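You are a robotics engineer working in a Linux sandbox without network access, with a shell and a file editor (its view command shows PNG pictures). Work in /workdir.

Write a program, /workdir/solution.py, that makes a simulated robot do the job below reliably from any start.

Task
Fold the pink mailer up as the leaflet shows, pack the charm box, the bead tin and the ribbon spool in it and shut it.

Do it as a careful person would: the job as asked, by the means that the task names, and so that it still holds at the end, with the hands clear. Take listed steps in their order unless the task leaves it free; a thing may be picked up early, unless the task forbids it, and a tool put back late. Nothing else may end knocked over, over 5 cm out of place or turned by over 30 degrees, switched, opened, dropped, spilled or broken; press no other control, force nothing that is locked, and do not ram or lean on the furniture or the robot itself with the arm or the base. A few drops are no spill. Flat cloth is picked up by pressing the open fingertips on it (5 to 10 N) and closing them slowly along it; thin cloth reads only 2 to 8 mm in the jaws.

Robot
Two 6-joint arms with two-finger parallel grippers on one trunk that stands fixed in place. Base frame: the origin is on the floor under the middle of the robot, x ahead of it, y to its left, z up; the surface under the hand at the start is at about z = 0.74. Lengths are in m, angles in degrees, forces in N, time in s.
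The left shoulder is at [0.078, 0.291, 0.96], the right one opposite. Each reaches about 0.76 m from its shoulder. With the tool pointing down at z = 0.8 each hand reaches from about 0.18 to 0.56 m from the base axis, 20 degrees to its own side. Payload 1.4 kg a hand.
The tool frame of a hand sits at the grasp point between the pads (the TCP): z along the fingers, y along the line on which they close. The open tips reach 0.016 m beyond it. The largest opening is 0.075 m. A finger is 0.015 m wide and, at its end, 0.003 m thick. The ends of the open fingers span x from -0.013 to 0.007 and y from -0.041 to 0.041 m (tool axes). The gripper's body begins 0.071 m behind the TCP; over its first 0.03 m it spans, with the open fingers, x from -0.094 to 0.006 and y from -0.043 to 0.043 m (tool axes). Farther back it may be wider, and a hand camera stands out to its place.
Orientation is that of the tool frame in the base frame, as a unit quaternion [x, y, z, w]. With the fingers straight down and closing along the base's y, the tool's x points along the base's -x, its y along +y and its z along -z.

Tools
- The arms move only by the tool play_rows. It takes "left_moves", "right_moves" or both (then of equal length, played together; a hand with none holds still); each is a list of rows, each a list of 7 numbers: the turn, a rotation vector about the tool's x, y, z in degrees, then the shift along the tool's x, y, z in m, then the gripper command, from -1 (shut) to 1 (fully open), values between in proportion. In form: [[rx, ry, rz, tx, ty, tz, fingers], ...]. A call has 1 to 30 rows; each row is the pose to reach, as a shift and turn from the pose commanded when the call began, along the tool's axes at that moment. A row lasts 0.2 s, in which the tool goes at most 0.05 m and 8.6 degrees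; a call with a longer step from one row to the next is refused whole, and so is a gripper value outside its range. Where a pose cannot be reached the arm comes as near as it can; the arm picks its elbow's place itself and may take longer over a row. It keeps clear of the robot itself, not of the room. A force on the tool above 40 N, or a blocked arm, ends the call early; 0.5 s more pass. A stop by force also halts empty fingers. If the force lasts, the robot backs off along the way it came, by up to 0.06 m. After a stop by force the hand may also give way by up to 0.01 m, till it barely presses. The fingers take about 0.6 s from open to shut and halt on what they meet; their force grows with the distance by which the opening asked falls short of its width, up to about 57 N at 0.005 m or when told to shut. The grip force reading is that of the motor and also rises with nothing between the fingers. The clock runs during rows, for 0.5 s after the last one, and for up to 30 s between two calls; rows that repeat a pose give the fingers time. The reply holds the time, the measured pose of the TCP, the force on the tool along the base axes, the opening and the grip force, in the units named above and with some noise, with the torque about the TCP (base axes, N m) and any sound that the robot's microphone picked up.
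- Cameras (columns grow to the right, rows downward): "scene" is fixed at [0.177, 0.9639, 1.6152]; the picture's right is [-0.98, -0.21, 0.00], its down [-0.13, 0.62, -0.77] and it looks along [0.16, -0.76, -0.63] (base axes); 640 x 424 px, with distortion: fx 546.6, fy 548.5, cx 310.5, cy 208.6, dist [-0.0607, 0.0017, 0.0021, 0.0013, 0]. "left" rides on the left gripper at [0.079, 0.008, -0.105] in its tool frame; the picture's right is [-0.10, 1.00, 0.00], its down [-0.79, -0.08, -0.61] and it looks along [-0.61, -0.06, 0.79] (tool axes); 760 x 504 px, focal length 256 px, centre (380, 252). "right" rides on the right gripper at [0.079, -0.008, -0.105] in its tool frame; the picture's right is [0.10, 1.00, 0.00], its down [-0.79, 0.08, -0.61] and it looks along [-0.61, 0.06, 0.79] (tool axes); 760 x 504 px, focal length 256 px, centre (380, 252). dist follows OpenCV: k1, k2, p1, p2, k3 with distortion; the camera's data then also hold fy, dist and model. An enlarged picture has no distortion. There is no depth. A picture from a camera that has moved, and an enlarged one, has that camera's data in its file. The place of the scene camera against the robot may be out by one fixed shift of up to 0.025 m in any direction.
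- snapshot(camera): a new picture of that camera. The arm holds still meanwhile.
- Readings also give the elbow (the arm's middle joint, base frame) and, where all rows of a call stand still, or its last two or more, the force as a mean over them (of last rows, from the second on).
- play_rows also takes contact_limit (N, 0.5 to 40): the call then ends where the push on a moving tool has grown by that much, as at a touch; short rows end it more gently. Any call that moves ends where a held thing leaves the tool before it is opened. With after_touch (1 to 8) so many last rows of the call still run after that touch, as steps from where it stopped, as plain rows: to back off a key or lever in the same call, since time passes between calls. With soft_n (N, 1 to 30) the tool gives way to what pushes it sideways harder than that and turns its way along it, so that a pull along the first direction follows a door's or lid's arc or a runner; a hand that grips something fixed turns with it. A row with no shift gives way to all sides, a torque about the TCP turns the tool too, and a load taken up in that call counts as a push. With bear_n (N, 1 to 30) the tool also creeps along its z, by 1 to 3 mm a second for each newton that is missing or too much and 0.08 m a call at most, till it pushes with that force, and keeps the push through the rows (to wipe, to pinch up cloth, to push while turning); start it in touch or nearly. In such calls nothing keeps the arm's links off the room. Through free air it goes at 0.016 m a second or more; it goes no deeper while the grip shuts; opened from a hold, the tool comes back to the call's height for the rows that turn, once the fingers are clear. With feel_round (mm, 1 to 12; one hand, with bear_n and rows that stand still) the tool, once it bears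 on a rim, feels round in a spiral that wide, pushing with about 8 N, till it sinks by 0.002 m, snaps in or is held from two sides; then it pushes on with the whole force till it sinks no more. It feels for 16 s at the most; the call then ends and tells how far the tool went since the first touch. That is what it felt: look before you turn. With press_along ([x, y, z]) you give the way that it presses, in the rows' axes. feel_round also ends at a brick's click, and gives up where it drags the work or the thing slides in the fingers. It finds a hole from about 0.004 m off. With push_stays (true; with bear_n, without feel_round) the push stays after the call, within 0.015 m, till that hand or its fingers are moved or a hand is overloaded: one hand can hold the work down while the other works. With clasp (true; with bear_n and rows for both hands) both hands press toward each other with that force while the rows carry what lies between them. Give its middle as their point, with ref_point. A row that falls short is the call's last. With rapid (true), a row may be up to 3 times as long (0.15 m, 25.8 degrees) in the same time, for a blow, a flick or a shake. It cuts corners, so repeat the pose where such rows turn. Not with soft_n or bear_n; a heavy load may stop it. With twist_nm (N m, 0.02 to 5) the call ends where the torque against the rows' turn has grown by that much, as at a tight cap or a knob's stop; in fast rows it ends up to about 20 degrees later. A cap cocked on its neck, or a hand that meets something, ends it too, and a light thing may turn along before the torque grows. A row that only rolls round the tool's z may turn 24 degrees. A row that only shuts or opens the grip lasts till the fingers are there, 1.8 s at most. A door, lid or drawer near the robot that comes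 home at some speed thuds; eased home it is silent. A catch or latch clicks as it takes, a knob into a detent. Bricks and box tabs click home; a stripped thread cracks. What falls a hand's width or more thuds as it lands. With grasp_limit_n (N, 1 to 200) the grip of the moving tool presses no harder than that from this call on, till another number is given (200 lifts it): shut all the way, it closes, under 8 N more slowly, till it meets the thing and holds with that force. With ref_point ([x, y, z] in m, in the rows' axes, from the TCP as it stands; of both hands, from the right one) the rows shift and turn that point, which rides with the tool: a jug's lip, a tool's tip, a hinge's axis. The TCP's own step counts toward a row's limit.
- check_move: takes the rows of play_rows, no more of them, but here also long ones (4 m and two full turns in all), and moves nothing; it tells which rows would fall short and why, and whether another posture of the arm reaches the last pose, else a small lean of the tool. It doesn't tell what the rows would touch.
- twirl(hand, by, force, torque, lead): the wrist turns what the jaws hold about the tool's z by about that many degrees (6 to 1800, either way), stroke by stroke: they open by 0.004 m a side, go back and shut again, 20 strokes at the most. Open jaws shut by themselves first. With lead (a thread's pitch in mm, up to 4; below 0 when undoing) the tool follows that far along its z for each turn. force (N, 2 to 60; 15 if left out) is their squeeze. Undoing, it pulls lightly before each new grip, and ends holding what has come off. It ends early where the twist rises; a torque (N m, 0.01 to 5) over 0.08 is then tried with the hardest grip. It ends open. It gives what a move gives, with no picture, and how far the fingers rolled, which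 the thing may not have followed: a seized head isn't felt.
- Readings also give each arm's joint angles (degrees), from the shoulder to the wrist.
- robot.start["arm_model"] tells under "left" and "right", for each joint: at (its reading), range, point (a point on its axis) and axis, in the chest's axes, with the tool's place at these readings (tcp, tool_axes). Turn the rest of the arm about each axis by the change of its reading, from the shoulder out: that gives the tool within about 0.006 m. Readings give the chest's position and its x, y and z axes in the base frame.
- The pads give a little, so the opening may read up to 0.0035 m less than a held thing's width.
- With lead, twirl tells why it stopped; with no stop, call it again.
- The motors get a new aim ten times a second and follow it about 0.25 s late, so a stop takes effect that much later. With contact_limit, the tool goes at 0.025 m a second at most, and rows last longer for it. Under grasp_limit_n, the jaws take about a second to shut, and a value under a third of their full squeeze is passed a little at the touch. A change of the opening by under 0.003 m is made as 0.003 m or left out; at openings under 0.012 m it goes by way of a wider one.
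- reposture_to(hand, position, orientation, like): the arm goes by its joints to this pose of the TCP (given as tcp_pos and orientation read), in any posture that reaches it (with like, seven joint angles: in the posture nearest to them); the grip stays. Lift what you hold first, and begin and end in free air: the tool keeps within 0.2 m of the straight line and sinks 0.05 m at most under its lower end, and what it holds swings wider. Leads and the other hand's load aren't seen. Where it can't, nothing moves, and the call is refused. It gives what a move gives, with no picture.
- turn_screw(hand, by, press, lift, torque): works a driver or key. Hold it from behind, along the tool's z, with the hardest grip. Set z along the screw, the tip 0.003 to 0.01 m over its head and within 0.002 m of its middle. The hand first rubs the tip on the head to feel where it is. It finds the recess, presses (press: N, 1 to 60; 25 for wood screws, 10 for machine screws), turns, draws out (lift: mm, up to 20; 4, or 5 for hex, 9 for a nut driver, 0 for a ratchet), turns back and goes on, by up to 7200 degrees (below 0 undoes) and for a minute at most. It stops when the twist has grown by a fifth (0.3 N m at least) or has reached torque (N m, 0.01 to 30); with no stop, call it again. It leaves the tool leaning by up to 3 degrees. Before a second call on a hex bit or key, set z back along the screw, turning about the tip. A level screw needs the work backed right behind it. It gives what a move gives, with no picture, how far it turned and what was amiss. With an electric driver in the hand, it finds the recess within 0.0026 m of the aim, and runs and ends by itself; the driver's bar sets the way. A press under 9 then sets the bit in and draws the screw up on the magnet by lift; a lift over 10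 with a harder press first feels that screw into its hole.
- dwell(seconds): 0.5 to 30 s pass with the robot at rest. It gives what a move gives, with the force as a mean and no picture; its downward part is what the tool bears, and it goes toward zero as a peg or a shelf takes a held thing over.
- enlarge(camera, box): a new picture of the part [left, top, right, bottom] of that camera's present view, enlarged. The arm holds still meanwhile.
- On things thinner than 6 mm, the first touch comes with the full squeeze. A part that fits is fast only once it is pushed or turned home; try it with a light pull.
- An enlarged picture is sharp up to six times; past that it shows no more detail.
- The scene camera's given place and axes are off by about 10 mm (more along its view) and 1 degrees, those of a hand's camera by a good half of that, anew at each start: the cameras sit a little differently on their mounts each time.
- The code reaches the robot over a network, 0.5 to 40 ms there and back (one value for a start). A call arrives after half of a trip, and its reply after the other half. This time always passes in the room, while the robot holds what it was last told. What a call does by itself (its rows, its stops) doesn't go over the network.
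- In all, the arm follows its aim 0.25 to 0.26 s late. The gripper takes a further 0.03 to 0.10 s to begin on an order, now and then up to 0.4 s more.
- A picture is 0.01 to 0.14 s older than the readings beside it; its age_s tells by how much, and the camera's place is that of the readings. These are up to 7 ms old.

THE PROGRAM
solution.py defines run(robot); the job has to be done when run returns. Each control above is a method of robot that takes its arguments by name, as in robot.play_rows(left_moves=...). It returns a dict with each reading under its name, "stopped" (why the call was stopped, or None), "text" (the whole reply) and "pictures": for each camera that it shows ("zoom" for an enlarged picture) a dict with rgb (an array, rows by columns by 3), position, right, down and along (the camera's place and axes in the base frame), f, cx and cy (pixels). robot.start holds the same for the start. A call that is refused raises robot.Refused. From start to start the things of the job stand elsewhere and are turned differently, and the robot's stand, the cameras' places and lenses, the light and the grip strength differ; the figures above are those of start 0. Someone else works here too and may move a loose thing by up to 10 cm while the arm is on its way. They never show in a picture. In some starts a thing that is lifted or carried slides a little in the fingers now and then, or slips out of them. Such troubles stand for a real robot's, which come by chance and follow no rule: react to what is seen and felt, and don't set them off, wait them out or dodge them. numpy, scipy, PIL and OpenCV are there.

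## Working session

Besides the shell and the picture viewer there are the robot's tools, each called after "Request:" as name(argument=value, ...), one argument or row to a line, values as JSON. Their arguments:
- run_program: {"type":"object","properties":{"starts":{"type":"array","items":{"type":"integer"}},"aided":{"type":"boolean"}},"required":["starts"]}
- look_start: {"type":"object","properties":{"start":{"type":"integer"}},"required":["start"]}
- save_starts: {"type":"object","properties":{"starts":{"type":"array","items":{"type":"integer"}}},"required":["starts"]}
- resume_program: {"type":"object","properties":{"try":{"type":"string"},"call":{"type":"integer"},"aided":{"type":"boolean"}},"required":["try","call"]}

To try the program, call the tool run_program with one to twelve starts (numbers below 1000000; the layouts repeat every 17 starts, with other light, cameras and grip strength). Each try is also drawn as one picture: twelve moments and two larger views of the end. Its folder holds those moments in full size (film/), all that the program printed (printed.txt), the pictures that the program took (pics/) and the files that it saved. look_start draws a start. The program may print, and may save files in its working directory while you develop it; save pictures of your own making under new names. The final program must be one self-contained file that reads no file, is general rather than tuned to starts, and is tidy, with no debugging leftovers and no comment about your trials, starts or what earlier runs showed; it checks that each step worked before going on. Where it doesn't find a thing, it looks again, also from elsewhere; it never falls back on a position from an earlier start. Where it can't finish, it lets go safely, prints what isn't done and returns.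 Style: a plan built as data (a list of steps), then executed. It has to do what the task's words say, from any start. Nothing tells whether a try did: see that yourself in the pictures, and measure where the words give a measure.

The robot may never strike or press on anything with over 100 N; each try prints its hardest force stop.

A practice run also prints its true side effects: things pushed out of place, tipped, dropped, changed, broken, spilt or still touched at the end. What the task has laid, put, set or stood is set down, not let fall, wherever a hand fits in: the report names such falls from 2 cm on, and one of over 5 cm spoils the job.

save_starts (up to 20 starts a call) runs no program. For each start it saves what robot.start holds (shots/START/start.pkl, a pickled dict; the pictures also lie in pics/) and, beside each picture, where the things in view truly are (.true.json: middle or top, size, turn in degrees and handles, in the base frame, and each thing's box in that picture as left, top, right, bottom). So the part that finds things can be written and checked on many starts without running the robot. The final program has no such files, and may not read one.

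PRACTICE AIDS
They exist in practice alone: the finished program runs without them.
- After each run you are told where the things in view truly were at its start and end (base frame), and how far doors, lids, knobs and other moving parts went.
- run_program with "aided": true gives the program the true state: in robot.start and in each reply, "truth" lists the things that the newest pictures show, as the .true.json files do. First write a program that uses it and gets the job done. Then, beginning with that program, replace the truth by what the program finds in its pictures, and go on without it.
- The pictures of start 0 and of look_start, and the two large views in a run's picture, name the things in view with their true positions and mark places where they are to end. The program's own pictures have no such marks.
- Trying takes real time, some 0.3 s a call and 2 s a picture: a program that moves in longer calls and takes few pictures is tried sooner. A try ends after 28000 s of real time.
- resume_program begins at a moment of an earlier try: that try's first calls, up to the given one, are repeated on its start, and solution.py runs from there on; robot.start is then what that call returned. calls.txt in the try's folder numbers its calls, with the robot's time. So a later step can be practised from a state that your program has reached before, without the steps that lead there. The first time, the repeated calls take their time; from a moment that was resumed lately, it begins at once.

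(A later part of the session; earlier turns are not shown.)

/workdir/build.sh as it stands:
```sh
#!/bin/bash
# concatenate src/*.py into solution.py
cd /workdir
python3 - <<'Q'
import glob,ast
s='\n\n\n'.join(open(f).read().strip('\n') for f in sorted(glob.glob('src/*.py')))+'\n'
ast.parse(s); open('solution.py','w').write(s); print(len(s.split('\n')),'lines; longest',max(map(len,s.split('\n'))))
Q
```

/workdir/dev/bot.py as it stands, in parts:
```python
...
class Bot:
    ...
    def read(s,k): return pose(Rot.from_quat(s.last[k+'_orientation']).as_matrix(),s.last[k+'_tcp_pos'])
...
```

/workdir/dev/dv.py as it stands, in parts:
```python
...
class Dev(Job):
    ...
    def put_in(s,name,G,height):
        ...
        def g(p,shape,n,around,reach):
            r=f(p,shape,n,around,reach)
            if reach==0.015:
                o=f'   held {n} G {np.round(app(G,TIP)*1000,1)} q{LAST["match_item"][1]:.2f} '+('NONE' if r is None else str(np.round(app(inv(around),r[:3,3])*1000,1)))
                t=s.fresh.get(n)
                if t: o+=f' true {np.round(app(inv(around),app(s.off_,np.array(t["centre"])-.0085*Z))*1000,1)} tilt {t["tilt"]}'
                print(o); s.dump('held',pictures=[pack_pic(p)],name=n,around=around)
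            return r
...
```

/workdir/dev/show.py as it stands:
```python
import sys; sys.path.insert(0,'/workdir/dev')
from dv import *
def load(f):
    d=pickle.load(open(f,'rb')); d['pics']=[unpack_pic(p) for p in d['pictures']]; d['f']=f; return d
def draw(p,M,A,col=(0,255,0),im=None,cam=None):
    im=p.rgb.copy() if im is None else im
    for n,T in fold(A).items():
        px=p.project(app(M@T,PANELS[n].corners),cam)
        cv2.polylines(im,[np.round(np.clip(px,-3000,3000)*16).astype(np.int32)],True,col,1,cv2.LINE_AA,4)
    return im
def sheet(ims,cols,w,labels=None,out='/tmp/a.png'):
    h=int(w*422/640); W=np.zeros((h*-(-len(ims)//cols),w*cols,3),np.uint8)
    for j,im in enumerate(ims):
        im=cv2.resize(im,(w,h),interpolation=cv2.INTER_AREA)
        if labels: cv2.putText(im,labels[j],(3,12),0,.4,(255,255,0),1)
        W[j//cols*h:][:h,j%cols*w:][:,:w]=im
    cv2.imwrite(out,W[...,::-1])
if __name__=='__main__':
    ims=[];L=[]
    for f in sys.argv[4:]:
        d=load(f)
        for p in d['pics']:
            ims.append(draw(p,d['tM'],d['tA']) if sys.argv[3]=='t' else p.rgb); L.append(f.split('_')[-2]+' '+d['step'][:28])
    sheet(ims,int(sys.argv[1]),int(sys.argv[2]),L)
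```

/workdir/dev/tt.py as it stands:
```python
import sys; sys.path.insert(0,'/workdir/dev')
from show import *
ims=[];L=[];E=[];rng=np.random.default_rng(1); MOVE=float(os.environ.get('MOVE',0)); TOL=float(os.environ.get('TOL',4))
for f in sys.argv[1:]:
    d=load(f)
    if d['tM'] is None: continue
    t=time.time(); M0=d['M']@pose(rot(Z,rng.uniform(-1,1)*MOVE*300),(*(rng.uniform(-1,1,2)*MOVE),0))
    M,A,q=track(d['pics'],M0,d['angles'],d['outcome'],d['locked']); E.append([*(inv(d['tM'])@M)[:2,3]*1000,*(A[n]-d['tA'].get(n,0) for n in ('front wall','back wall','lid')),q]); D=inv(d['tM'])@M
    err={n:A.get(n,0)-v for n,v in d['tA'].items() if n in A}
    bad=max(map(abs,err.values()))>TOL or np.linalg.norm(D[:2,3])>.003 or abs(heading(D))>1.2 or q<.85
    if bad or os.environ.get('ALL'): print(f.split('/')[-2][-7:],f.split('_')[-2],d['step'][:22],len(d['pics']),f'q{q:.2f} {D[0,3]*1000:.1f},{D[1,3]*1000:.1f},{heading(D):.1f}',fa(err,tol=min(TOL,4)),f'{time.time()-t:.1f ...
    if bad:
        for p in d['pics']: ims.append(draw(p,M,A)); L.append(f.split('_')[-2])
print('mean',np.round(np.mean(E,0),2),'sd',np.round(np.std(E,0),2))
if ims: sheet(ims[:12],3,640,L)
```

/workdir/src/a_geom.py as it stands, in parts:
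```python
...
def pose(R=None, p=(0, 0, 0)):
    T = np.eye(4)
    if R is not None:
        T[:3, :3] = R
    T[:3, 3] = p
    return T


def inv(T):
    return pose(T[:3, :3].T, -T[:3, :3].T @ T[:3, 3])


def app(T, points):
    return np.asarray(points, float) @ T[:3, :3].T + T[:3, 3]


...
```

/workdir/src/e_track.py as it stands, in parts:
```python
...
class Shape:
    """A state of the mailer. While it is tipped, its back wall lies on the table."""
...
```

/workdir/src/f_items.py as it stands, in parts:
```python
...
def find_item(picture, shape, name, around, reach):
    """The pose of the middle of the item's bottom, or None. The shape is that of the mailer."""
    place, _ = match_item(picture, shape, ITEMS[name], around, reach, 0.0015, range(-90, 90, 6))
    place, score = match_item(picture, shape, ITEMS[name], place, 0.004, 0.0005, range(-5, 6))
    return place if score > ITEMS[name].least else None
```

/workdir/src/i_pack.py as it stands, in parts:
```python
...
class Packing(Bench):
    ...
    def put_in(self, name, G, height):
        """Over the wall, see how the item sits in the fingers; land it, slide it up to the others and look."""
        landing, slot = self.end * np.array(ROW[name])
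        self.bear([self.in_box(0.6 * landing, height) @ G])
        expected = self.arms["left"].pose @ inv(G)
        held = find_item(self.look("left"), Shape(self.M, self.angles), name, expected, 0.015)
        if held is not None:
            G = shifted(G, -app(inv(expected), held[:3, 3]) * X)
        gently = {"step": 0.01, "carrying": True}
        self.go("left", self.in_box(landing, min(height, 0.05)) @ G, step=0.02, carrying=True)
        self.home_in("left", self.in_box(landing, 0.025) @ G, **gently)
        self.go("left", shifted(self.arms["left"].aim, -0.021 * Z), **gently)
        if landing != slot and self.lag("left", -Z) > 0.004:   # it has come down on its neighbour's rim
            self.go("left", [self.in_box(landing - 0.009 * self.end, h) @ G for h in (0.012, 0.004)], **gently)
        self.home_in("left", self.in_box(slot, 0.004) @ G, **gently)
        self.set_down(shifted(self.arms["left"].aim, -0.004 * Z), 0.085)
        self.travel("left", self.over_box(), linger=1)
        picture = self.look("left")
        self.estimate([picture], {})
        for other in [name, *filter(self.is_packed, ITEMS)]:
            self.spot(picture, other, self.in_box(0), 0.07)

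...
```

View /tmp/a.png

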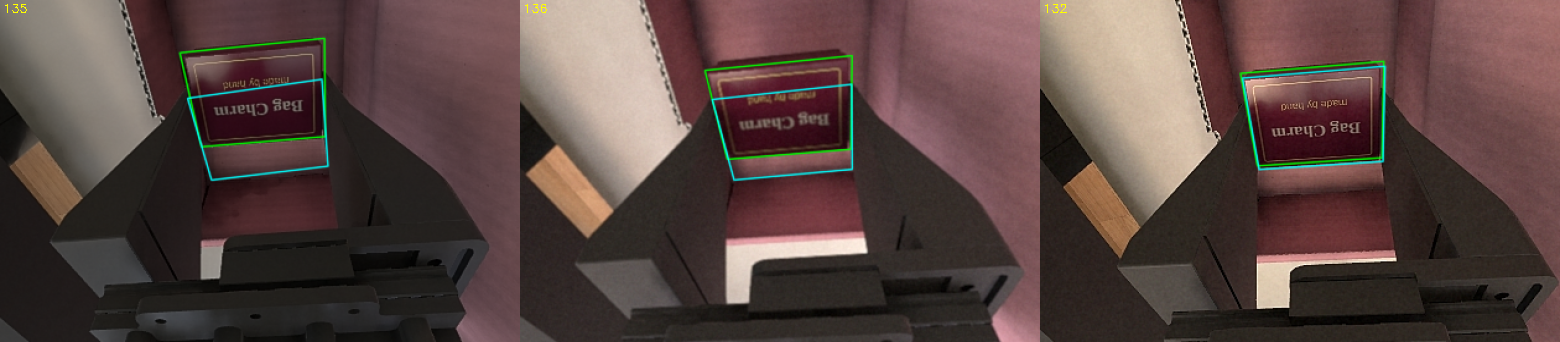

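```bash
cd /workdir; export OMP_NUM_THREADS=1; cat > /tmp/v.py <<'P'
import sys; sys.argv[0]='tt.py'; sys.path.insert(0,'/workdir/dev')
from show import *
R={}
for f in sorted(glob.glob(f'/workdir/runs/104_start*/data_*_held.pkl')):
    d=load(f); p=d['pics'][0]; sh=Shape(d['M'],d['angles']); t=d['T'][d['name']]
    true=app(inv(d['around']),app(d['off'],np.array(t['centre'])-.0085*Z))[0]
    for slide in (0,-.006,.006,-.011,.011):
        ex=d['around']@pose(None,(-slide,0,0))
        m=[find_item(p,sh,d['name'],ex,r) for r in (.002,.015)]
        for key,P in (('wide',m[1]),('near first',m[0] if m[0] is not None else m[1])):
            R.setdefault((d['name'],slide,key),[]).append(round(1000*(app(inv(d['around']),(ex if P is None else P)[:3,3])[0]-true)))
for k,v in sorted(R.items()): print(k,sorted(v))
P
python3 /tmp/v.py
```

```text
('bead tin', -0.011, 'near first') [1, 1, 2, 2, 3, 4, 6, 10, 11, 11, 14, 14]
('bead tin', -0.011, 'wide') [1, 1, 2, 2, 2, 3, 3, 10, 11, 11, 14, 14]
('bead tin', -0.006, 'near first') [1, 1, 2, 2, 2, 3, 5, 5, 6, 6, 9, 9]
('bead tin', -0.006, 'wide') [1, 1, 2, 2, 2, 3, 3, 5, 6, 6, 9, 9]
('bead tin', 0, 'near first') [-1, 0, 0, 1, 1, 2, 2, 2, 3, 3, 3, 3]
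('bead tin', 0, 'wide') [-1, 0, 0, 1, 1, 2, 2, 2, 3, 3, 3, 3]
('bead tin', 0.006, 'near first') [-7, -6, -6, -3, -3, 0, 0, 1, 2, 2, 2, 3]
('bead tin', 0.006, 'wide') [-7, -6, -6, -3, -3, 1, 1, 2, 2, 2, 3, 3]
('bead tin', 0.011, 'near first') [-12, -11, -11, -8, -8, 1, 1, 2, 2, 2, 3, 3]
('bead tin', 0.011, 'wide') [-12, -11, -11, -8, -8, 1, 1, 2, 2, 2, 3, 3]
('charm box', -0.011, 'near first') [0, 1, 2, 6, 6, 8, 8, 8, 12, 12, 13, 14, 16, 17]
('charm box', -0.011, 'wide') [0, 0, 1, 1, 1, 1, 1, 2, 2, 2, 2, 13, 17, 17]
('charm box', -0.006, 'near first') [0, 0, 1, 1, 2, 2, 3, 3, 3, 7, 8, 8, 8, 9]
('charm box', -0.006, 'wide') [0, 1, 1, 1, 1, 1, 2, 2, 2, 2, 8, 12, 17, 17]
('charm box', 0, 'near first') [0, 0, 0, 0, 1, 1, 1, 1, 1, 2, 2, 2, 2, 2]
('charm box', 0, 'wide') [0, 0, 1, 1, 1, 1, 1, 2, 2, 2, 2, 2, 12, 17]
('charm box', 0.006, 'near first') [-7, -7, -6, -5, -5, -4, -4, -4, -4, -1, -1, -1, -1, 0]
('charm box', 0.006, 'wide') [-4, 0, 0, 0, 1, 1, 1, 1, 1, 2, 2, 2, 2, 12]
('charm box', 0.011, 'near first') [-23, -14, -11, -11, -10, -10, -8, -7, -7, -6, 0, 0, 0, 1]
('charm box', 0.011, 'wide') [-23, 0, 0, 0, 0, 1, 1, 1, 1, 1, 2, 2, 2, 2]
('ribbon spool', -0.011, 'near first') [-5, -1, 1, 1, 1, 1, 1, 1, 2, 2, 3, 13]
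('ribbon spool', -0.011, 'wide') [-5, -1, 1, 1, 1, 1, 1, 1, 2, 2, 3, 13]
('ribbon spool', -0.006, 'near first') [-5, 1, 1, 1, 1, 1, 2, 3, 3, 3, 3, 8]
('ribbon spool', -0.006, 'wide') [-5, -1, 1, 1, 1, 1, 1, 1, 2, 2, 3, 8]
('ribbon spool', 0, 'near first') [-5, -1, 1, 1, 1, 1, 1, 1, 2, 2, 2, 3]
('ribbon spool', 0, 'wide') [-5, -1, 1, 1, 1, 1, 1, 1, 2, 2, 2, 3]
('ribbon spool', 0.006, 'near first') [-5, -4, -1, 0, 0, 0, 1, 1, 1, 1, 2, 3]
('ribbon spool', 0.006, 'wide') [-5, -4, -1, 1, 1, 1, 1, 1, 1, 2, 2, 3]
('ribbon spool', 0.011, 'near first') [-9, -5, -3, -1, 1, 1, 1, 1, 1, 2, 2, 3]
('ribbon spool', 0.011, 'wide') [-9, -5, -1, 1, 1, 1, 1, 1, 1, 2, 2, 3]
```

```bash
cd /workdir; export OMP_NUM_THREADS=1; cat > /tmp/v.py <<'P'
import sys; sys.argv[0]='tt.py'; sys.path.insert(0,'/workdir/dev')
from show import *
R={}
for f in sorted(glob.glob(f'/workdir/runs/104_start*/data_*_held.pkl')):
    d=load(f); p=d['pics'][0]; sh=Shape(d['M'],d['angles']); t=d['T'][d['name']]
    if d['name']=='bead tin': continue
    true=app(inv(d['around']),app(d['off'],np.array(t['centre'])-.0085*Z))[0]
    for slide in (0,-.004,.004,-.008,.008):
        ex=d['around']@pose(None,(-slide,0,0))
        for r in (.006,.009):
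            P=find_item(p,sh,d['name'],ex,r)
            R.setdefault((d['name'],r,slide),[]).append(round(1000*(app(inv(d['around']),(ex if P is None else P)[:3,3])[0]-true)))
for k,v in sorted(R.items()): print(k,sorted(v))
P
python3 /tmp/v.py
```

```text
('charm box', 0.006, -0.008) [0, 0, 1, 1, 1, 1, 1, 2, 2, 2, 3, 10, 12, 17]
('charm box', 0.006, -0.004) [0, 0, 0, 0, 1, 1, 1, 1, 1, 2, 2, 2, 2, 6]
('charm box', 0.006, 0) [0, 0, 0, 0, 1, 1, 1, 1, 1, 2, 2, 2, 2, 2]
('charm box', 0.006, 0.004) [-2, 0, 0, 0, 0, 1, 1, 1, 1, 1, 2, 2, 2, 2]
('charm box', 0.006, 0.008) [-7, -6, -5, -5, -4, -4, -4, 0, 0, 0, 0, 1, 1, 2]
('charm box', 0.009, -0.008) [0, 0, 1, 1, 1, 1, 1, 2, 2, 2, 2, 10, 17, 17]
('charm box', 0.009, -0.004) [0, 0, 0, 0, 1, 1, 1, 1, 1, 2, 2, 2, 2, 6]
('charm box', 0.009, 0) [0, 0, 0, 1, 1, 1, 1, 1, 2, 2, 2, 2, 2, 12]
('charm box', 0.009, 0.004) [-2, 0, 0, 0, 0, 1, 1, 1, 1, 1, 2, 2, 2, 2]
('charm box', 0.009, 0.008) [-6, 0, 0, 0, 0, 1, 1, 1, 1, 1, 2, 2, 2, 2]
('ribbon spool', 0.006, -0.008) [-1, 1, 1, 1, 1, 1, 1, 2, 2, 3, 9, 10]
('ribbon spool', 0.006, -0.004) [-5, -1, 1, 1, 1, 1, 1, 1, 2, 2, 3, 6]
('ribbon spool', 0.006, 0) [-5, -1, 1, 1, 1, 1, 1, 1, 2, 2, 2, 3]
('ribbon spool', 0.006, 0.004) [-5, -2, -1, 1, 1, 1, 1, 1, 1, 2, 2, 3]
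('ribbon spool', 0.006, 0.008) [-6, -5, -1, 1, 1, 1, 1, 1, 1, 2, 2, 3]
('ribbon spool', 0.009, -0.008) [-4, -1, 1, 1, 1, 1, 1, 1, 2, 2, 3, 10]
('ribbon spool', 0.009, -0.004) [-5, -1, 1, 1, 1, 1, 1, 1, 2, 2, 3, 6]
('ribbon spool', 0.009, 0) [-5, -1, 1, 1, 1, 1, 1, 1, 2, 2, 2, 3]
('ribbon spool', 0.009, 0.004) [-5, -2, -1, 1, 1, 1, 1, 1, 1, 2, 2, 3]
('ribbon spool', 0.009, 0.008) [-6, -5, -1, 1, 1, 1, 1, 1, 1, 2, 2, 3]
```

```bash
cd /workdir; export OMP_NUM_THREADS=1; sed -i 's/name, expected, 0.015)/name, expected, 0.006)/' src/i_pack.py; sed -i 's/if reach==0.015:/if reach==0.006:/' dev/dv.py; ./build.sh; python3 -m pyflakes solution.py 2>&1 | head; python3 -c "
import ast;ast.parse(open('solution.py').read());import solution;print('imports ok',len(solution.PLAN),'steps')"; grep -nE "truth|open\(|pickle|/workdir|start ?[0-9]|TODO|debug|print\(" solution.py; head -32 solution.py; diff old/solution_101.py solution.py | grep -c '^[<>]'; cp solution.py old/solution_105.py; rm -rf old/src_105; cp -r src old/src_105
```

```text
2090 lines; longest 120
python3.13: No module named pyflakes
imports ok 16 steps
1062:            print(f"Trouble as it went to {what}: {trouble}")
2082:                print(f"Could not {now.what}. Not done: {'; '.join(step.what for step in plan[number:])}.")
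2085:    print("The mailer is folded, packed and shut.")
"""Fold the pink mailer as its leaflet shows, pack the three things from the tray in it, and shut it.

The hands' cameras are first calibrated on the flat blank. From then on a hinged model of the mailer is fitted to
their pictures after every step. The steps are listed in PLAN, at the end of this file.
Lengths are in metres, angles in degrees and forces in newtons, unless told otherwise.
"""
from collections import Counter, namedtuple
from copy import copy
from functools import partial
from itertools import product

import cv2
import numpy as np
from scipy.linalg import block_diag
from scipy.ndimage import map_coordinates
from scipy.optimize import least_squares
from scipy.spatial.transform import Rotation

SIDES = ("left", "right")
SIGN = {"left": 1, "right": -1}
OTHER = {"left": "right", "right": "left"}
TABLE = 0.740
X, Y, Z = np.eye(3)


class Trouble(Exception):
    """A step did not come out as it should."""


# ---------------------------------------------------------------- geometry

def unit(v):
55
```

Request:
run_program(
  starts=[142,143,144,145,146,147,148,149,150,151,152,153],
)

```text
start 142: the program ran to its end; ended at 888 s after 972 calls; force stops 0; side effects: none; picture: runs/105_start142/film.png
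truly, at the start (base frame, m): pink mailer middle [0.297, -0.157, 0.741], turned -97.0 degrees; charm box middle [0.251, 0.22, 0.752], turned -92.0 degrees; pink mailer inside top [0.301, -0.157, 0.743], turned -97.0 degrees; bead tin middle [0.34, 0.211, 0.752], turned -106.0 degrees; ribbon spool middle [0.43, 0.202, 0.752], turned -81.0 degrees; pink mailer left outer wall middle [0.312, -0.032, 0.741], turned to -0.0 degrees (shut 90.0, open 0.0); pink mailer left back ear middle [0.399, -0.052, 0.741], turned to 0.0 degrees (shut 90.0, open 0.0); pink mailer left wall top middle [0.316, 0.002, 0.741], turned to 0.0 degrees (shut 90.0, open 0.0); pink mailer back wall middle [0.387, -0.168, 0.741], turned to -0.0 degrees (shut 90.0, open 0.0); pink mailer left front ear middle [0.222, -0.03, 0.741], turned to -0.0 degrees (shut 90.0, open 0.0); pink mailer left inner wall middle [0.32, 0.036, 0.741], turned to 0.0 degrees (shut 90.0, open 0.0); pink mailer front wall middle [0.207, -0.146, 0.741], turned to 0.0 degrees (shut 90.0, open 0.0); pink mailer left lid wing middle [0.488, -0.074, 0.741], turned to 0.0 degrees (shut 90.0, open 0.0); order tray middle [0.34, 0.211, 0.744], turned -96.0 degrees; pink mailer lid middle [0.475, -0.178, 0.741], turned to -0.0 degrees (shut 90.0, open 0.0); pink mailer right outer wall middle [0.282, -0.281, 0.741], turned to -0.0 degrees (shut 90.0, open 0.0)
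truly, at the end (base frame, m): pink mailer middle [0.473, -0.09, 0.741], turned -101.0 degrees; pink mailer right wall top middle [0.456, -0.178, 0.805], turned to 81.2 degrees (shut 90.0, open 0.0); pink mailer left wall top middle [0.491, -0.001, 0.804], turned to 93.9 degrees (shut 90.0, open 0.0); pink mailer right lid wing middle [0.458, -0.171, 0.779], turned to 89.0 degrees (shut 90.0, open 0.0); pink mailer right outer wall middle [0.455, -0.181, 0.773], turned to 89.6 degrees (shut 90.0, open 0.0); pink mailer right inner wall middle [0.457, -0.174, 0.775], turned to 98.1 degrees (shut 90.0, open 0.0); pink mailer right front ear middle [0.423, -0.172, 0.772], turned to 89.5 degrees (shut 90.0, open 0.0); pink mailer left front ear middle [0.458, 0.005, 0.772], turned to 89.5 degrees (shut 90.0, open 0.0); pink mailer left lid wing middle [0.49, -0.009, 0.779], turned to 89.0 degrees (shut 90.0, open 0.0); pink mailer left outer wall middle [0.491, 0.002, 0.773], turned to 89.6 degrees (shut 90.0, open 0.0); pink mailer left inner wall middle [0.49, -0.005, 0.773], turned to 85.5 degrees (shut 90.0, open 0.0); pink mailer lid middle [0.474, -0.09, 0.802], turned to 91.1 degrees (shut 90.0, open 0.0); pink mailer back wall middle [0.531, -0.101, 0.773], turned to 91.2 degrees (shut 90.0, open 0.0); pink mailer front wall middle [0.415, -0.078, 0.773], turned to 89.2 degrees (shut 90.0, open 0.0); pink mailer tuck flap middle [0.418, -0.079, 0.772], turned to 88.5 degrees (shut 90.0, open 0.0); order tray middle [0.34, 0.211, 0.744], turned -96.0 degrees
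truly, parts that move: pink mailer left outer wall turns from 90 (shut) to 0 (open) degrees: -0 at the start, -0 to 90.7 on the way, 89.6 at the end; pink mailer left back ear turns from 90 (shut) to 0 (open) degrees: 0 at the start, -24.2 to 167.9 on the way, 89.5 at the end; pink mailer left wall top turns from 90 (shut) to 0 (open) degrees: 0 at the start, 0 to 99 on the way, 93.9 at the end; pink mailer back wall turns from 90 (shut) to 0 (open) degrees: -0 at the start, -0 to 146.5 on the way, 91.2 at the end; pink mailer left front ear turns from 90 (shut) to 0 (open) degrees: -0 at the start, -23.4 to 171.4 on the way, 89.5 at the end; pink mailer left inner wall turns from 90 (shut) to 0 (open) degrees: 0 at the start, 0 to 109.5 on the way, 85.5 at the end; pink mailer front wall turns from 90 (shut) to 0 (open) degrees: 0 at the start, -0.3 to 146.4 on the way, 89.2 at the end; pink mailer left lid wing turns from 90 (shut) to 0 (open) degrees: 0 at the start, -1.1 to 92.7 on the way, 89 at the end
The mailer is folded, packed and shut.

start 143: the program ran to its end; ended at 874 s after 917 calls; force stops 0; side effects: none; picture: runs/105_start143/film.png
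truly, at the start (base frame, m): pink mailer middle [0.389, -0.14, 0.741], turned -85.0 degrees; charm box middle [0.302, 0.163, 0.752], turned -80.0 degrees; pink mailer inside top [0.393, -0.139, 0.743], turned -85.0 degrees; bead tin middle [0.392, 0.172, 0.752], turned -94.0 degrees; ribbon spool middle [0.481, 0.182, 0.752], turned -69.0 degrees; pink mailer front wall middle [0.299, -0.148, 0.741], turned to 0.0 degrees (shut 90.0, open 0.0); order tray middle [0.392, 0.172, 0.744], turned -84.0 degrees; pink mailer left front ear middle [0.289, -0.032, 0.741], turned to -0.0 degrees (shut 90.0, open 0.0); pink mailer right front ear middle [0.31, -0.264, 0.741], turned to -0.0 degrees (shut 90.0, open 0.0); pink mailer left inner wall middle [0.371, 0.054, 0.741], turned to 0.0 degrees (shut 90.0, open 0.0); pink mailer left outer wall middle [0.377, -0.015, 0.741], turned to -0.0 degrees (shut 90.0, open 0.0); pink mailer right outer wall middle [0.4, -0.264, 0.741], turned to -0.0 degrees (shut 90.0, open 0.0); pink mailer left wall top middle [0.374, 0.019, 0.741], turned to 0.0 degrees (shut 90.0, open 0.0); pink mailer back wall middle [0.479, -0.131, 0.741], turned to -0.0 degrees (shut 90.0, open 0.0); pink mailer right wall top middle [0.403, -0.299, 0.741], turned to 0.0 degrees (shut 90.0, open 0.0); pink mailer left back ear middle [0.467, -0.016, 0.741], turned to 0.0 degrees (shut 90.0, open 0.0)
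truly, at the end (base frame, m): pink mailer middle [0.466, -0.093, 0.741], turned -103.0 degrees; pink mailer right wall top middle [0.446, -0.181, 0.805], turned to 81.7 degrees (shut 90.0, open 0.0); pink mailer left wall top middle [0.486, -0.005, 0.804], turned to 94.2 degrees (shut 90.0, open 0.0); pink mailer right lid wing middle [0.448, -0.174, 0.779], turned to 89.0 degrees (shut 90.0, open 0.0); pink mailer right outer wall middle [0.445, -0.185, 0.773], turned to 89.6 degrees (shut 90.0, open 0.0); pink mailer right inner wall middle [0.447, -0.178, 0.774], turned to 97.6 degrees (shut 90.0, open 0.0); pink mailer left front ear middle [0.453, 0.002, 0.772], turned to 89.5 degrees (shut 90.0, open 0.0); pink mailer left lid wing middle [0.485, -0.013, 0.779], turned to 89.0 degrees (shut 90.0, open 0.0); pink mailer left outer wall middle [0.486, -0.002, 0.773], turned to 89.6 degrees (shut 90.0, open 0.0); pink mailer right front ear middle [0.414, -0.174, 0.772], turned to 89.5 degrees (shut 90.0, open 0.0); pink mailer left inner wall middle [0.485, -0.009, 0.773], turned to 85.1 degrees (shut 90.0, open 0.0); pink mailer lid middle [0.466, -0.093, 0.802], turned to 91.1 degrees (shut 90.0, open 0.0); pink mailer front wall middle [0.408, -0.08, 0.773], turned to 89.2 degrees (shut 90.0, open 0.0); pink mailer tuck flap middle [0.411, -0.081, 0.772], turned to 88.5 degrees (shut 90.0, open 0.0); order tray middle [0.392, 0.172, 0.744], turned -84.0 degrees; pink mailer back wall middle [0.523, -0.106, 0.773], turned to 91.2 degrees (shut 90.0, open 0.0)
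truly, parts that move: pink mailer front wall turns from 90 (shut) to 0 (open) degrees: 0 at the start, -0.6 to 146.7 on the way, 89.2 at the end; pink mailer left front ear turns from 90 (shut) to 0 (open) degrees: -0 at the start, -24.2 to 172 on the way, 89.5 at the end; pink mailer right front ear turns from 90 (shut) to 0 (open) degrees: -0 at the start, -24.2 to 172 on the way, 89.5 at the end; pink mailer left inner wall turns from 90 (shut) to 0 (open) degrees: 0 at the start, 0 to 101.9 on the way, 85.1 at the end; pink mailer left outer wall turns from 90 (shut) to 0 (open) degrees: -0 at the start, -0 to 90.7 on the way, 89.6 at the end; pink mailer right outer wall turns from 90 (shut) to 0 (open) degrees: -0 at the start, -0 to 90.7 on the way, 89.6 at the end; pink mailer left wall top turns from 90 (shut) to 0 (open) degrees: 0 at the start, 0 to 99 on the way, 94.2 at the end; pink mailer back wall turns from 90 (shut) to 0 (open) degrees: -0 at the start, -0 to 145 on the way, 91.2 at the end
The mailer is folded, packed and shut.

start 144: the program ran to its end; ended at 886 s after 960 calls; force stops 0; side effects: none; picture: runs/105_start144/film.png
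truly, at the start (base frame, m): pink mailer middle [0.428, -0.105, 0.741], turned -65.0 degrees; charm box middle [0.355, 0.253, 0.752], turned -90.0 degrees; pink mailer inside top [0.432, -0.103, 0.743], turned -65.0 degrees; bead tin middle [0.445, 0.246, 0.752], turned -104.0 degrees; ribbon spool middle [0.535, 0.24, 0.752], turned -79.0 degrees; pink mailer left front ear middle [0.298, -0.038, 0.741], turned to -0.0 degrees (shut 90.0, open 0.0); pink mailer left outer wall middle [0.375, 0.008, 0.741], turned to -0.0 degrees (shut 90.0, open 0.0); pink mailer left wall top middle [0.36, 0.039, 0.741], turned to 0.0 degrees (shut 90.0, open 0.0); pink mailer front wall middle [0.347, -0.144, 0.741], turned to 0.0 degrees (shut 90.0, open 0.0); pink mailer left inner wall middle [0.346, 0.07, 0.741], turned to 0.0 degrees (shut 90.0, open 0.0); order tray middle [0.445, 0.246, 0.744], turned -94.0 degrees; pink mailer left back ear middle [0.46, 0.038, 0.741], turned to 0.0 degrees (shut 90.0, open 0.0); pink mailer right front ear middle [0.397, -0.248, 0.741], turned to -0.0 degrees (shut 90.0, open 0.0); pink mailer back wall middle [0.511, -0.066, 0.741], turned to -0.0 degrees (shut 90.0, open 0.0); pink mailer right outer wall middle [0.482, -0.218, 0.741], turned to -0.0 degrees (shut 90.0, open 0.0); pink mailer left lid wing middle [0.546, 0.067, 0.741], turned to 0.0 degrees (shut 90.0, open 0.0)
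truly, at the end (base frame, m): pink mailer middle [0.468, -0.086, 0.742], turned -103.0 degrees; charm box middle [0.456, -0.135, 0.751], turned 169.0 degrees; pink mailer left wall top middle [0.489, 0.002, 0.804], turned to 94.9 degrees (shut 90.0, open 0.0); pink mailer right wall top middle [0.448, -0.174, 0.805], turned to 81.1 degrees (shut 90.0, open 0.0); pink mailer left lid wing middle [0.487, -0.006, 0.779], turned to 88.0 degrees (shut 90.0, open 0.0); pink mailer left front ear middle [0.456, 0.009, 0.772], turned to 89.5 degrees (shut 90.0, open 0.0); pink mailer left outer wall middle [0.489, 0.005, 0.773], turned to 89.6 degrees (shut 90.0, open 0.0); pink mailer left inner wall middle [0.488, -0.002, 0.773], turned to 85.4 degrees (shut 90.0, open 0.0); pink mailer lid middle [0.469, -0.086, 0.802], turned to 91.1 degrees (shut 90.0, open 0.0); pink mailer right lid wing middle [0.45, -0.167, 0.779], turned to 89.0 degrees (shut 90.0, open 0.0); pink mailer right outer wall middle [0.447, -0.177, 0.773], turned to 89.6 degrees (shut 90.0, open 0.0); pink mailer right inner wall middle [0.449, -0.171, 0.775], turned to 98.2 degrees (shut 90.0, open 0.0); pink mailer right front ear middle [0.416, -0.167, 0.772], turned to 89.5 degrees (shut 90.0, open 0.0); pink mailer front wall middle [0.41, -0.073, 0.773], turned to 89.2 degrees (shut 90.0, open 0.0); pink mailer tuck flap middle [0.413, -0.074, 0.772], turned to 88.5 degrees (shut 90.0, open 0.0); pink mailer back wall middle [0.525, -0.099, 0.773], turned to 91.2 degrees (shut 90.0, open 0.0)
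truly, parts that move: pink mailer left front ear turns from 90 (shut) to 0 (open) degrees: -0 at the start, -23.8 to 171.5 on the way, 89.5 at the end; pink mailer left outer wall turns from 90 (shut) to 0 (open) degrees: -0 at the start, -0 to 90.7 on the way, 89.6 at the end; pink mailer left wall top turns from 90 (shut) to 0 (open) degrees: 0 at the start, 0 to 99 on the way, 94.9 at the end; pink mailer front wall turns from 90 (shut) to 0 (open) degrees: 0 at the start, -0.8 to 146.6 on the way, 89.2 at the end; pink mailer left inner wall turns from 90 (shut) to 0 (open) degrees: 0 at the start, 0 to 109.4 on the way, 85.4 at the end; pink mailer left back ear turns from 90 (shut) to 0 (open) degrees: 0 at the start, -18.8 to 169.4 on the way, 89.5 at the end; pink mailer right front ear turns from 90 (shut) to 0 (open) degrees: -0 at the start, -23.8 to 172 on the way, 89.5 at the end; pink mailer back wall turns from 90 (shut) to 0 (open) degrees: -0 at the start, -0 to 144.5 on the way, 91.2 at the end
The mailer is folded, packed and shut.

start 145: the program ran to its end; ended at 838 s after 913 calls; force stops 0; side effects: none; picture: runs/105_start145/film.png
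truly, at the start (base frame, m): pink mailer middle [0.285, -0.196, 0.741], turned -85.0 degrees; charm box middle [0.269, 0.191, 0.752], turned -101.0 degrees; pink mailer inside top [0.289, -0.195, 0.743], turned -85.0 degrees; bead tin middle [0.356, 0.168, 0.752], turned -115.0 degrees; ribbon spool middle [0.443, 0.145, 0.752], turned -90.0 degrees; pink mailer left outer wall middle [0.275, -0.071, 0.741], turned to -0.0 degrees (shut 90.0, open 0.0); pink mailer left back ear middle [0.365, -0.073, 0.741], turned to 0.0 degrees (shut 90.0, open 0.0); pink mailer left wall top middle [0.272, -0.036, 0.741], turned to 0.0 degrees (shut 90.0, open 0.0); pink mailer back wall middle [0.375, -0.189, 0.741], turned to -0.0 degrees (shut 90.0, open 0.0); pink mailer left inner wall middle [0.27, -0.002, 0.741], turned to 0.0 degrees (shut 90.0, open 0.0); pink mailer left front ear middle [0.187, -0.087, 0.741], turned to -0.0 degrees (shut 90.0, open 0.0); pink mailer front wall middle [0.195, -0.203, 0.741], turned to 0.0 degrees (shut 90.0, open 0.0); pink mailer left lid wing middle [0.456, -0.076, 0.741], turned to 0.0 degrees (shut 90.0, open 0.0); pink mailer lid middle [0.464, -0.182, 0.741], turned to -0.0 degrees (shut 90.0, open 0.0); pink mailer right back ear middle [0.383, -0.304, 0.741], turned to 0.0 degrees (shut 90.0, open 0.0); pink mailer right outer wall middle [0.295, -0.32, 0.741], turned to -0.0 degrees (shut 90.0, open 0.0)
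truly, at the end (base frame, m): pink mailer middle [0.462, -0.095, 0.741], turned -105.0 degrees; pink mailer left wall top middle [0.486, -0.008, 0.804], turned to 94.7 degrees (shut 90.0, open 0.0); pink mailer right wall top middle [0.438, -0.182, 0.805], turned to 81.7 degrees (shut 90.0, open 0.0); pink mailer left front ear middle [0.454, 0.0, 0.772], turned to 89.5 degrees (shut 90.0, open 0.0); pink mailer left lid wing middle [0.484, -0.016, 0.779], turned to 88.3 degrees (shut 90.0, open 0.0); pink mailer left outer wall middle [0.487, -0.005, 0.773], turned to 89.6 degrees (shut 90.0, open 0.0); pink mailer left inner wall middle [0.485, -0.012, 0.773], turned to 85.4 degrees (shut 90.0, open 0.0); pink mailer right lid wing middle [0.441, -0.175, 0.779], turned to 89.0 degrees (shut 90.0, open 0.0); pink mailer right outer wall middle [0.438, -0.185, 0.773], turned to 89.6 degrees (shut 90.0, open 0.0); pink mailer right inner wall middle [0.439, -0.179, 0.774], turned to 97.6 degrees (shut 90.0, open 0.0); pink mailer lid middle [0.462, -0.095, 0.802], turned to 91.1 degrees (shut 90.0, open 0.0); pink mailer front wall middle [0.405, -0.08, 0.773], turned to 89.2 degrees (shut 90.0, open 0.0); pink mailer tuck flap middle [0.408, -0.08, 0.772], turned to 88.5 degrees (shut 90.0, open 0.0); order tray middle [0.356, 0.168, 0.744], turned -105.0 degrees; pink mailer back wall middle [0.518, -0.111, 0.773], turned to 91.2 degrees (shut 90.0, open 0.0); mailer leaflet middle [0.798, -0.002, 0.873], turned -89.0 degrees
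truly, parts that move: pink mailer left outer wall turns from 90 (shut) to 0 (open) degrees: -0 at the start, -0 to 90.7 on the way, 89.6 at the end; pink mailer left back ear turns from 90 (shut) to 0 (open) degrees: 0 at the start, -24 to 170.4 on the way, 89.5 at the end; pink mailer left wall top turns from 90 (shut) to 0 (open) degrees: 0 at the start, 0 to 98.9 on the way, 94.7 at the end; pink mailer back wall turns from 90 (shut) to 0 (open) degrees: -0 at the start, -0 to 146.5 on the way, 91.2 at the end; pink mailer left inner wall turns from 90 (shut) to 0 (open) degrees: 0 at the start, 0 to 105.8 on the way, 85.4 at the end; pink mailer left front ear turns from 90 (shut) to 0 (open) degrees: -0 at the start, -22.9 to 172 on the way, 89.5 at the end; pink mailer front wall turns from 90 (shut) to 0 (open) degrees: 0 at the start, -0.7 to 146.3 on the way, 89.2 at the end; pink mailer left lid wing turns from 90 (shut) to 0 (open) degrees: 0 at the start, -1.3 to 93.5 on the way, 88.3 at the end
The mailer is folded, packed and shut.

start 146: the program ran to its end; ended at 838 s after 921 calls; force stops 0; side effects: none; picture: runs/105_start146/film.png
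truly, at the start (base frame, m): pink mailer middle [0.352, -0.097, 0.741], turned -107.0 degrees; charm box middle [0.452, 0.19, 0.752], turned 87.0 degrees; pink mailer inside top [0.356, -0.098, 0.743], turned -107.0 degrees; bead tin middle [0.363, 0.201, 0.752], turned 73.0 degrees; ribbon spool middle [0.274, 0.213, 0.752], turned 98.0 degrees; order tray middle [0.363, 0.201, 0.744], turned 83.0 degrees; pink mailer front wall middle [0.266, -0.071, 0.741], turned to 0.0 degrees (shut 90.0, open 0.0); pink mailer right outer wall middle [0.317, -0.216, 0.741], turned to -0.0 degrees (shut 90.0, open 0.0); pink mailer right front ear middle [0.234, -0.183, 0.741], turned to -0.0 degrees (shut 90.0, open 0.0); pink mailer left inner wall middle [0.408, 0.089, 0.741], turned to 0.0 degrees (shut 90.0, open 0.0); pink mailer back wall middle [0.439, -0.123, 0.741], turned to -0.0 degrees (shut 90.0, open 0.0); pink mailer right wall top middle [0.307, -0.25, 0.741], turned to 0.0 degrees (shut 90.0, open 0.0); pink mailer left wall top middle [0.398, 0.056, 0.741], turned to 0.0 degrees (shut 90.0, open 0.0); pink mailer right back ear middle [0.405, -0.234, 0.741], turned to 0.0 degrees (shut 90.0, open 0.0); pink mailer left front ear middle [0.3, 0.04, 0.741], turned to -0.0 degrees (shut 90.0, open 0.0); pink mailer left outer wall middle [0.388, 0.023, 0.741], turned to -0.0 degrees (shut 90.0, open 0.0)
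truly, at the end (base frame, m): pink mailer middle [0.47, -0.088, 0.741], turned -101.0 degrees; charm box middle [0.458, -0.137, 0.751], turned -9.0 degrees; pink mailer right wall top middle [0.453, -0.177, 0.805], turned to 81.5 degrees (shut 90.0, open 0.0); pink mailer left wall top middle [0.487, 0.0, 0.804], turned to 93.9 degrees (shut 90.0, open 0.0); pink mailer right lid wing middle [0.455, -0.169, 0.779], turned to 89.0 degrees (shut 90.0, open 0.0); pink mailer right outer wall middle [0.452, -0.18, 0.773], turned to 89.6 degrees (shut 90.0, open 0.0); pink mailer right inner wall middle [0.453, -0.173, 0.775], turned to 97.8 degrees (shut 90.0, open 0.0); pink mailer left lid wing middle [0.486, -0.007, 0.779], turned to 89.0 degrees (shut 90.0, open 0.0); pink mailer left front ear middle [0.455, 0.007, 0.772], turned to 89.5 degrees (shut 90.0, open 0.0); pink mailer left outer wall middle [0.488, 0.004, 0.773], turned to 89.6 degrees (shut 90.0, open 0.0); pink mailer left inner wall middle [0.486, -0.003, 0.773], turned to 85.5 degrees (shut 90.0, open 0.0); pink mailer right front ear middle [0.42, -0.17, 0.772], turned to 89.5 degrees (shut 90.0, open 0.0); pink mailer lid middle [0.47, -0.088, 0.802], turned to 91.1 degrees (shut 90.0, open 0.0); pink mailer front wall middle [0.412, -0.077, 0.773], turned to 89.2 degrees (shut 90.0, open 0.0); pink mailer tuck flap middle [0.415, -0.077, 0.772], turned to 88.5 degrees (shut 90.0, open 0.0); pink mailer back wall middle [0.527, -0.099, 0.773], turned to 91.2 degrees (shut 90.0, open 0.0)
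truly, parts that move: pink mailer front wall turns from 90 (shut) to 0 (open) degrees: 0 at the start, -0.4 to 146.6 on the way, 89.2 at the end; pink mailer right outer wall turns from 90 (shut) to 0 (open) degrees: -0 at the start, -0 to 90.7 on the way, 89.6 at the end; pink mailer right front ear turns from 90 (shut) to 0 (open) degrees: -0 at the start, -23.9 to 172 on the way, 89.5 at the end; pink mailer left inner wall turns from 90 (shut) to 0 (open) degrees: 0 at the start, 0 to 109.9 on the way, 85.5 at the end; pink mailer back wall turns from 90 (shut) to 0 (open) degrees: -0 at the start, -0 to 146.1 on the way, 91.2 at the end; pink mailer right wall top turns from 90 (shut) to 0 (open) degrees: 0 at the start, 0 to 99 on the way, 81.5 at the end; pink mailer left wall top turns from 90 (shut) to 0 (open) degrees: 0 at the start, 0 to 99 on the way, 93.9 at the end; pink mailer right back ear turns from 90 (shut) to 0 (open) degrees: 0 at the start, -23 to 171.6 on the way, 89.5 at the end
The mailer is folded, packed and shut.

start 147: the program ran to its end; ended at 974 s after 1084 calls; force stops 0; side effects: none; picture: runs/105_start147/film.png
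truly, at the start (base frame, m): pink mailer middle [0.421, -0.144, 0.741], turned -74.0 degrees; charm box middle [0.376, 0.172, 0.752], turned -98.0 degrees; pink mailer inside top [0.424, -0.142, 0.743], turned -74.0 degrees; bead tin middle [0.464, 0.154, 0.752], turned -112.0 degrees; ribbon spool middle [0.552, 0.136, 0.752], turned -87.0 degrees; order tray middle [0.464, 0.154, 0.744], turned -102.0 degrees; pink mailer left inner wall middle [0.368, 0.043, 0.741], turned to 0.0 degrees (shut 90.0, open 0.0); pink mailer left front ear middle [0.303, -0.056, 0.741], turned to -0.0 degrees (shut 90.0, open 0.0); pink mailer left wall top middle [0.378, 0.01, 0.741], turned to 0.0 degrees (shut 90.0, open 0.0); pink mailer front wall middle [0.334, -0.168, 0.741], turned to 0.0 degrees (shut 90.0, open 0.0); pink mailer left outer wall middle [0.387, -0.023, 0.741], turned to -0.0 degrees (shut 90.0, open 0.0); pink mailer left back ear middle [0.475, -0.008, 0.741], turned to 0.0 degrees (shut 90.0, open 0.0); pink mailer right front ear middle [0.366, -0.279, 0.741], turned to -0.0 degrees (shut 90.0, open 0.0); pink mailer left lid wing middle [0.566, 0.006, 0.741], turned to 0.0 degrees (shut 90.0, open 0.0); pink mailer back wall middle [0.508, -0.119, 0.741], turned to -0.0 degrees (shut 90.0, open 0.0); pink mailer right outer wall middle [0.454, -0.264, 0.741], turned to -0.0 degrees (shut 90.0, open 0.0)
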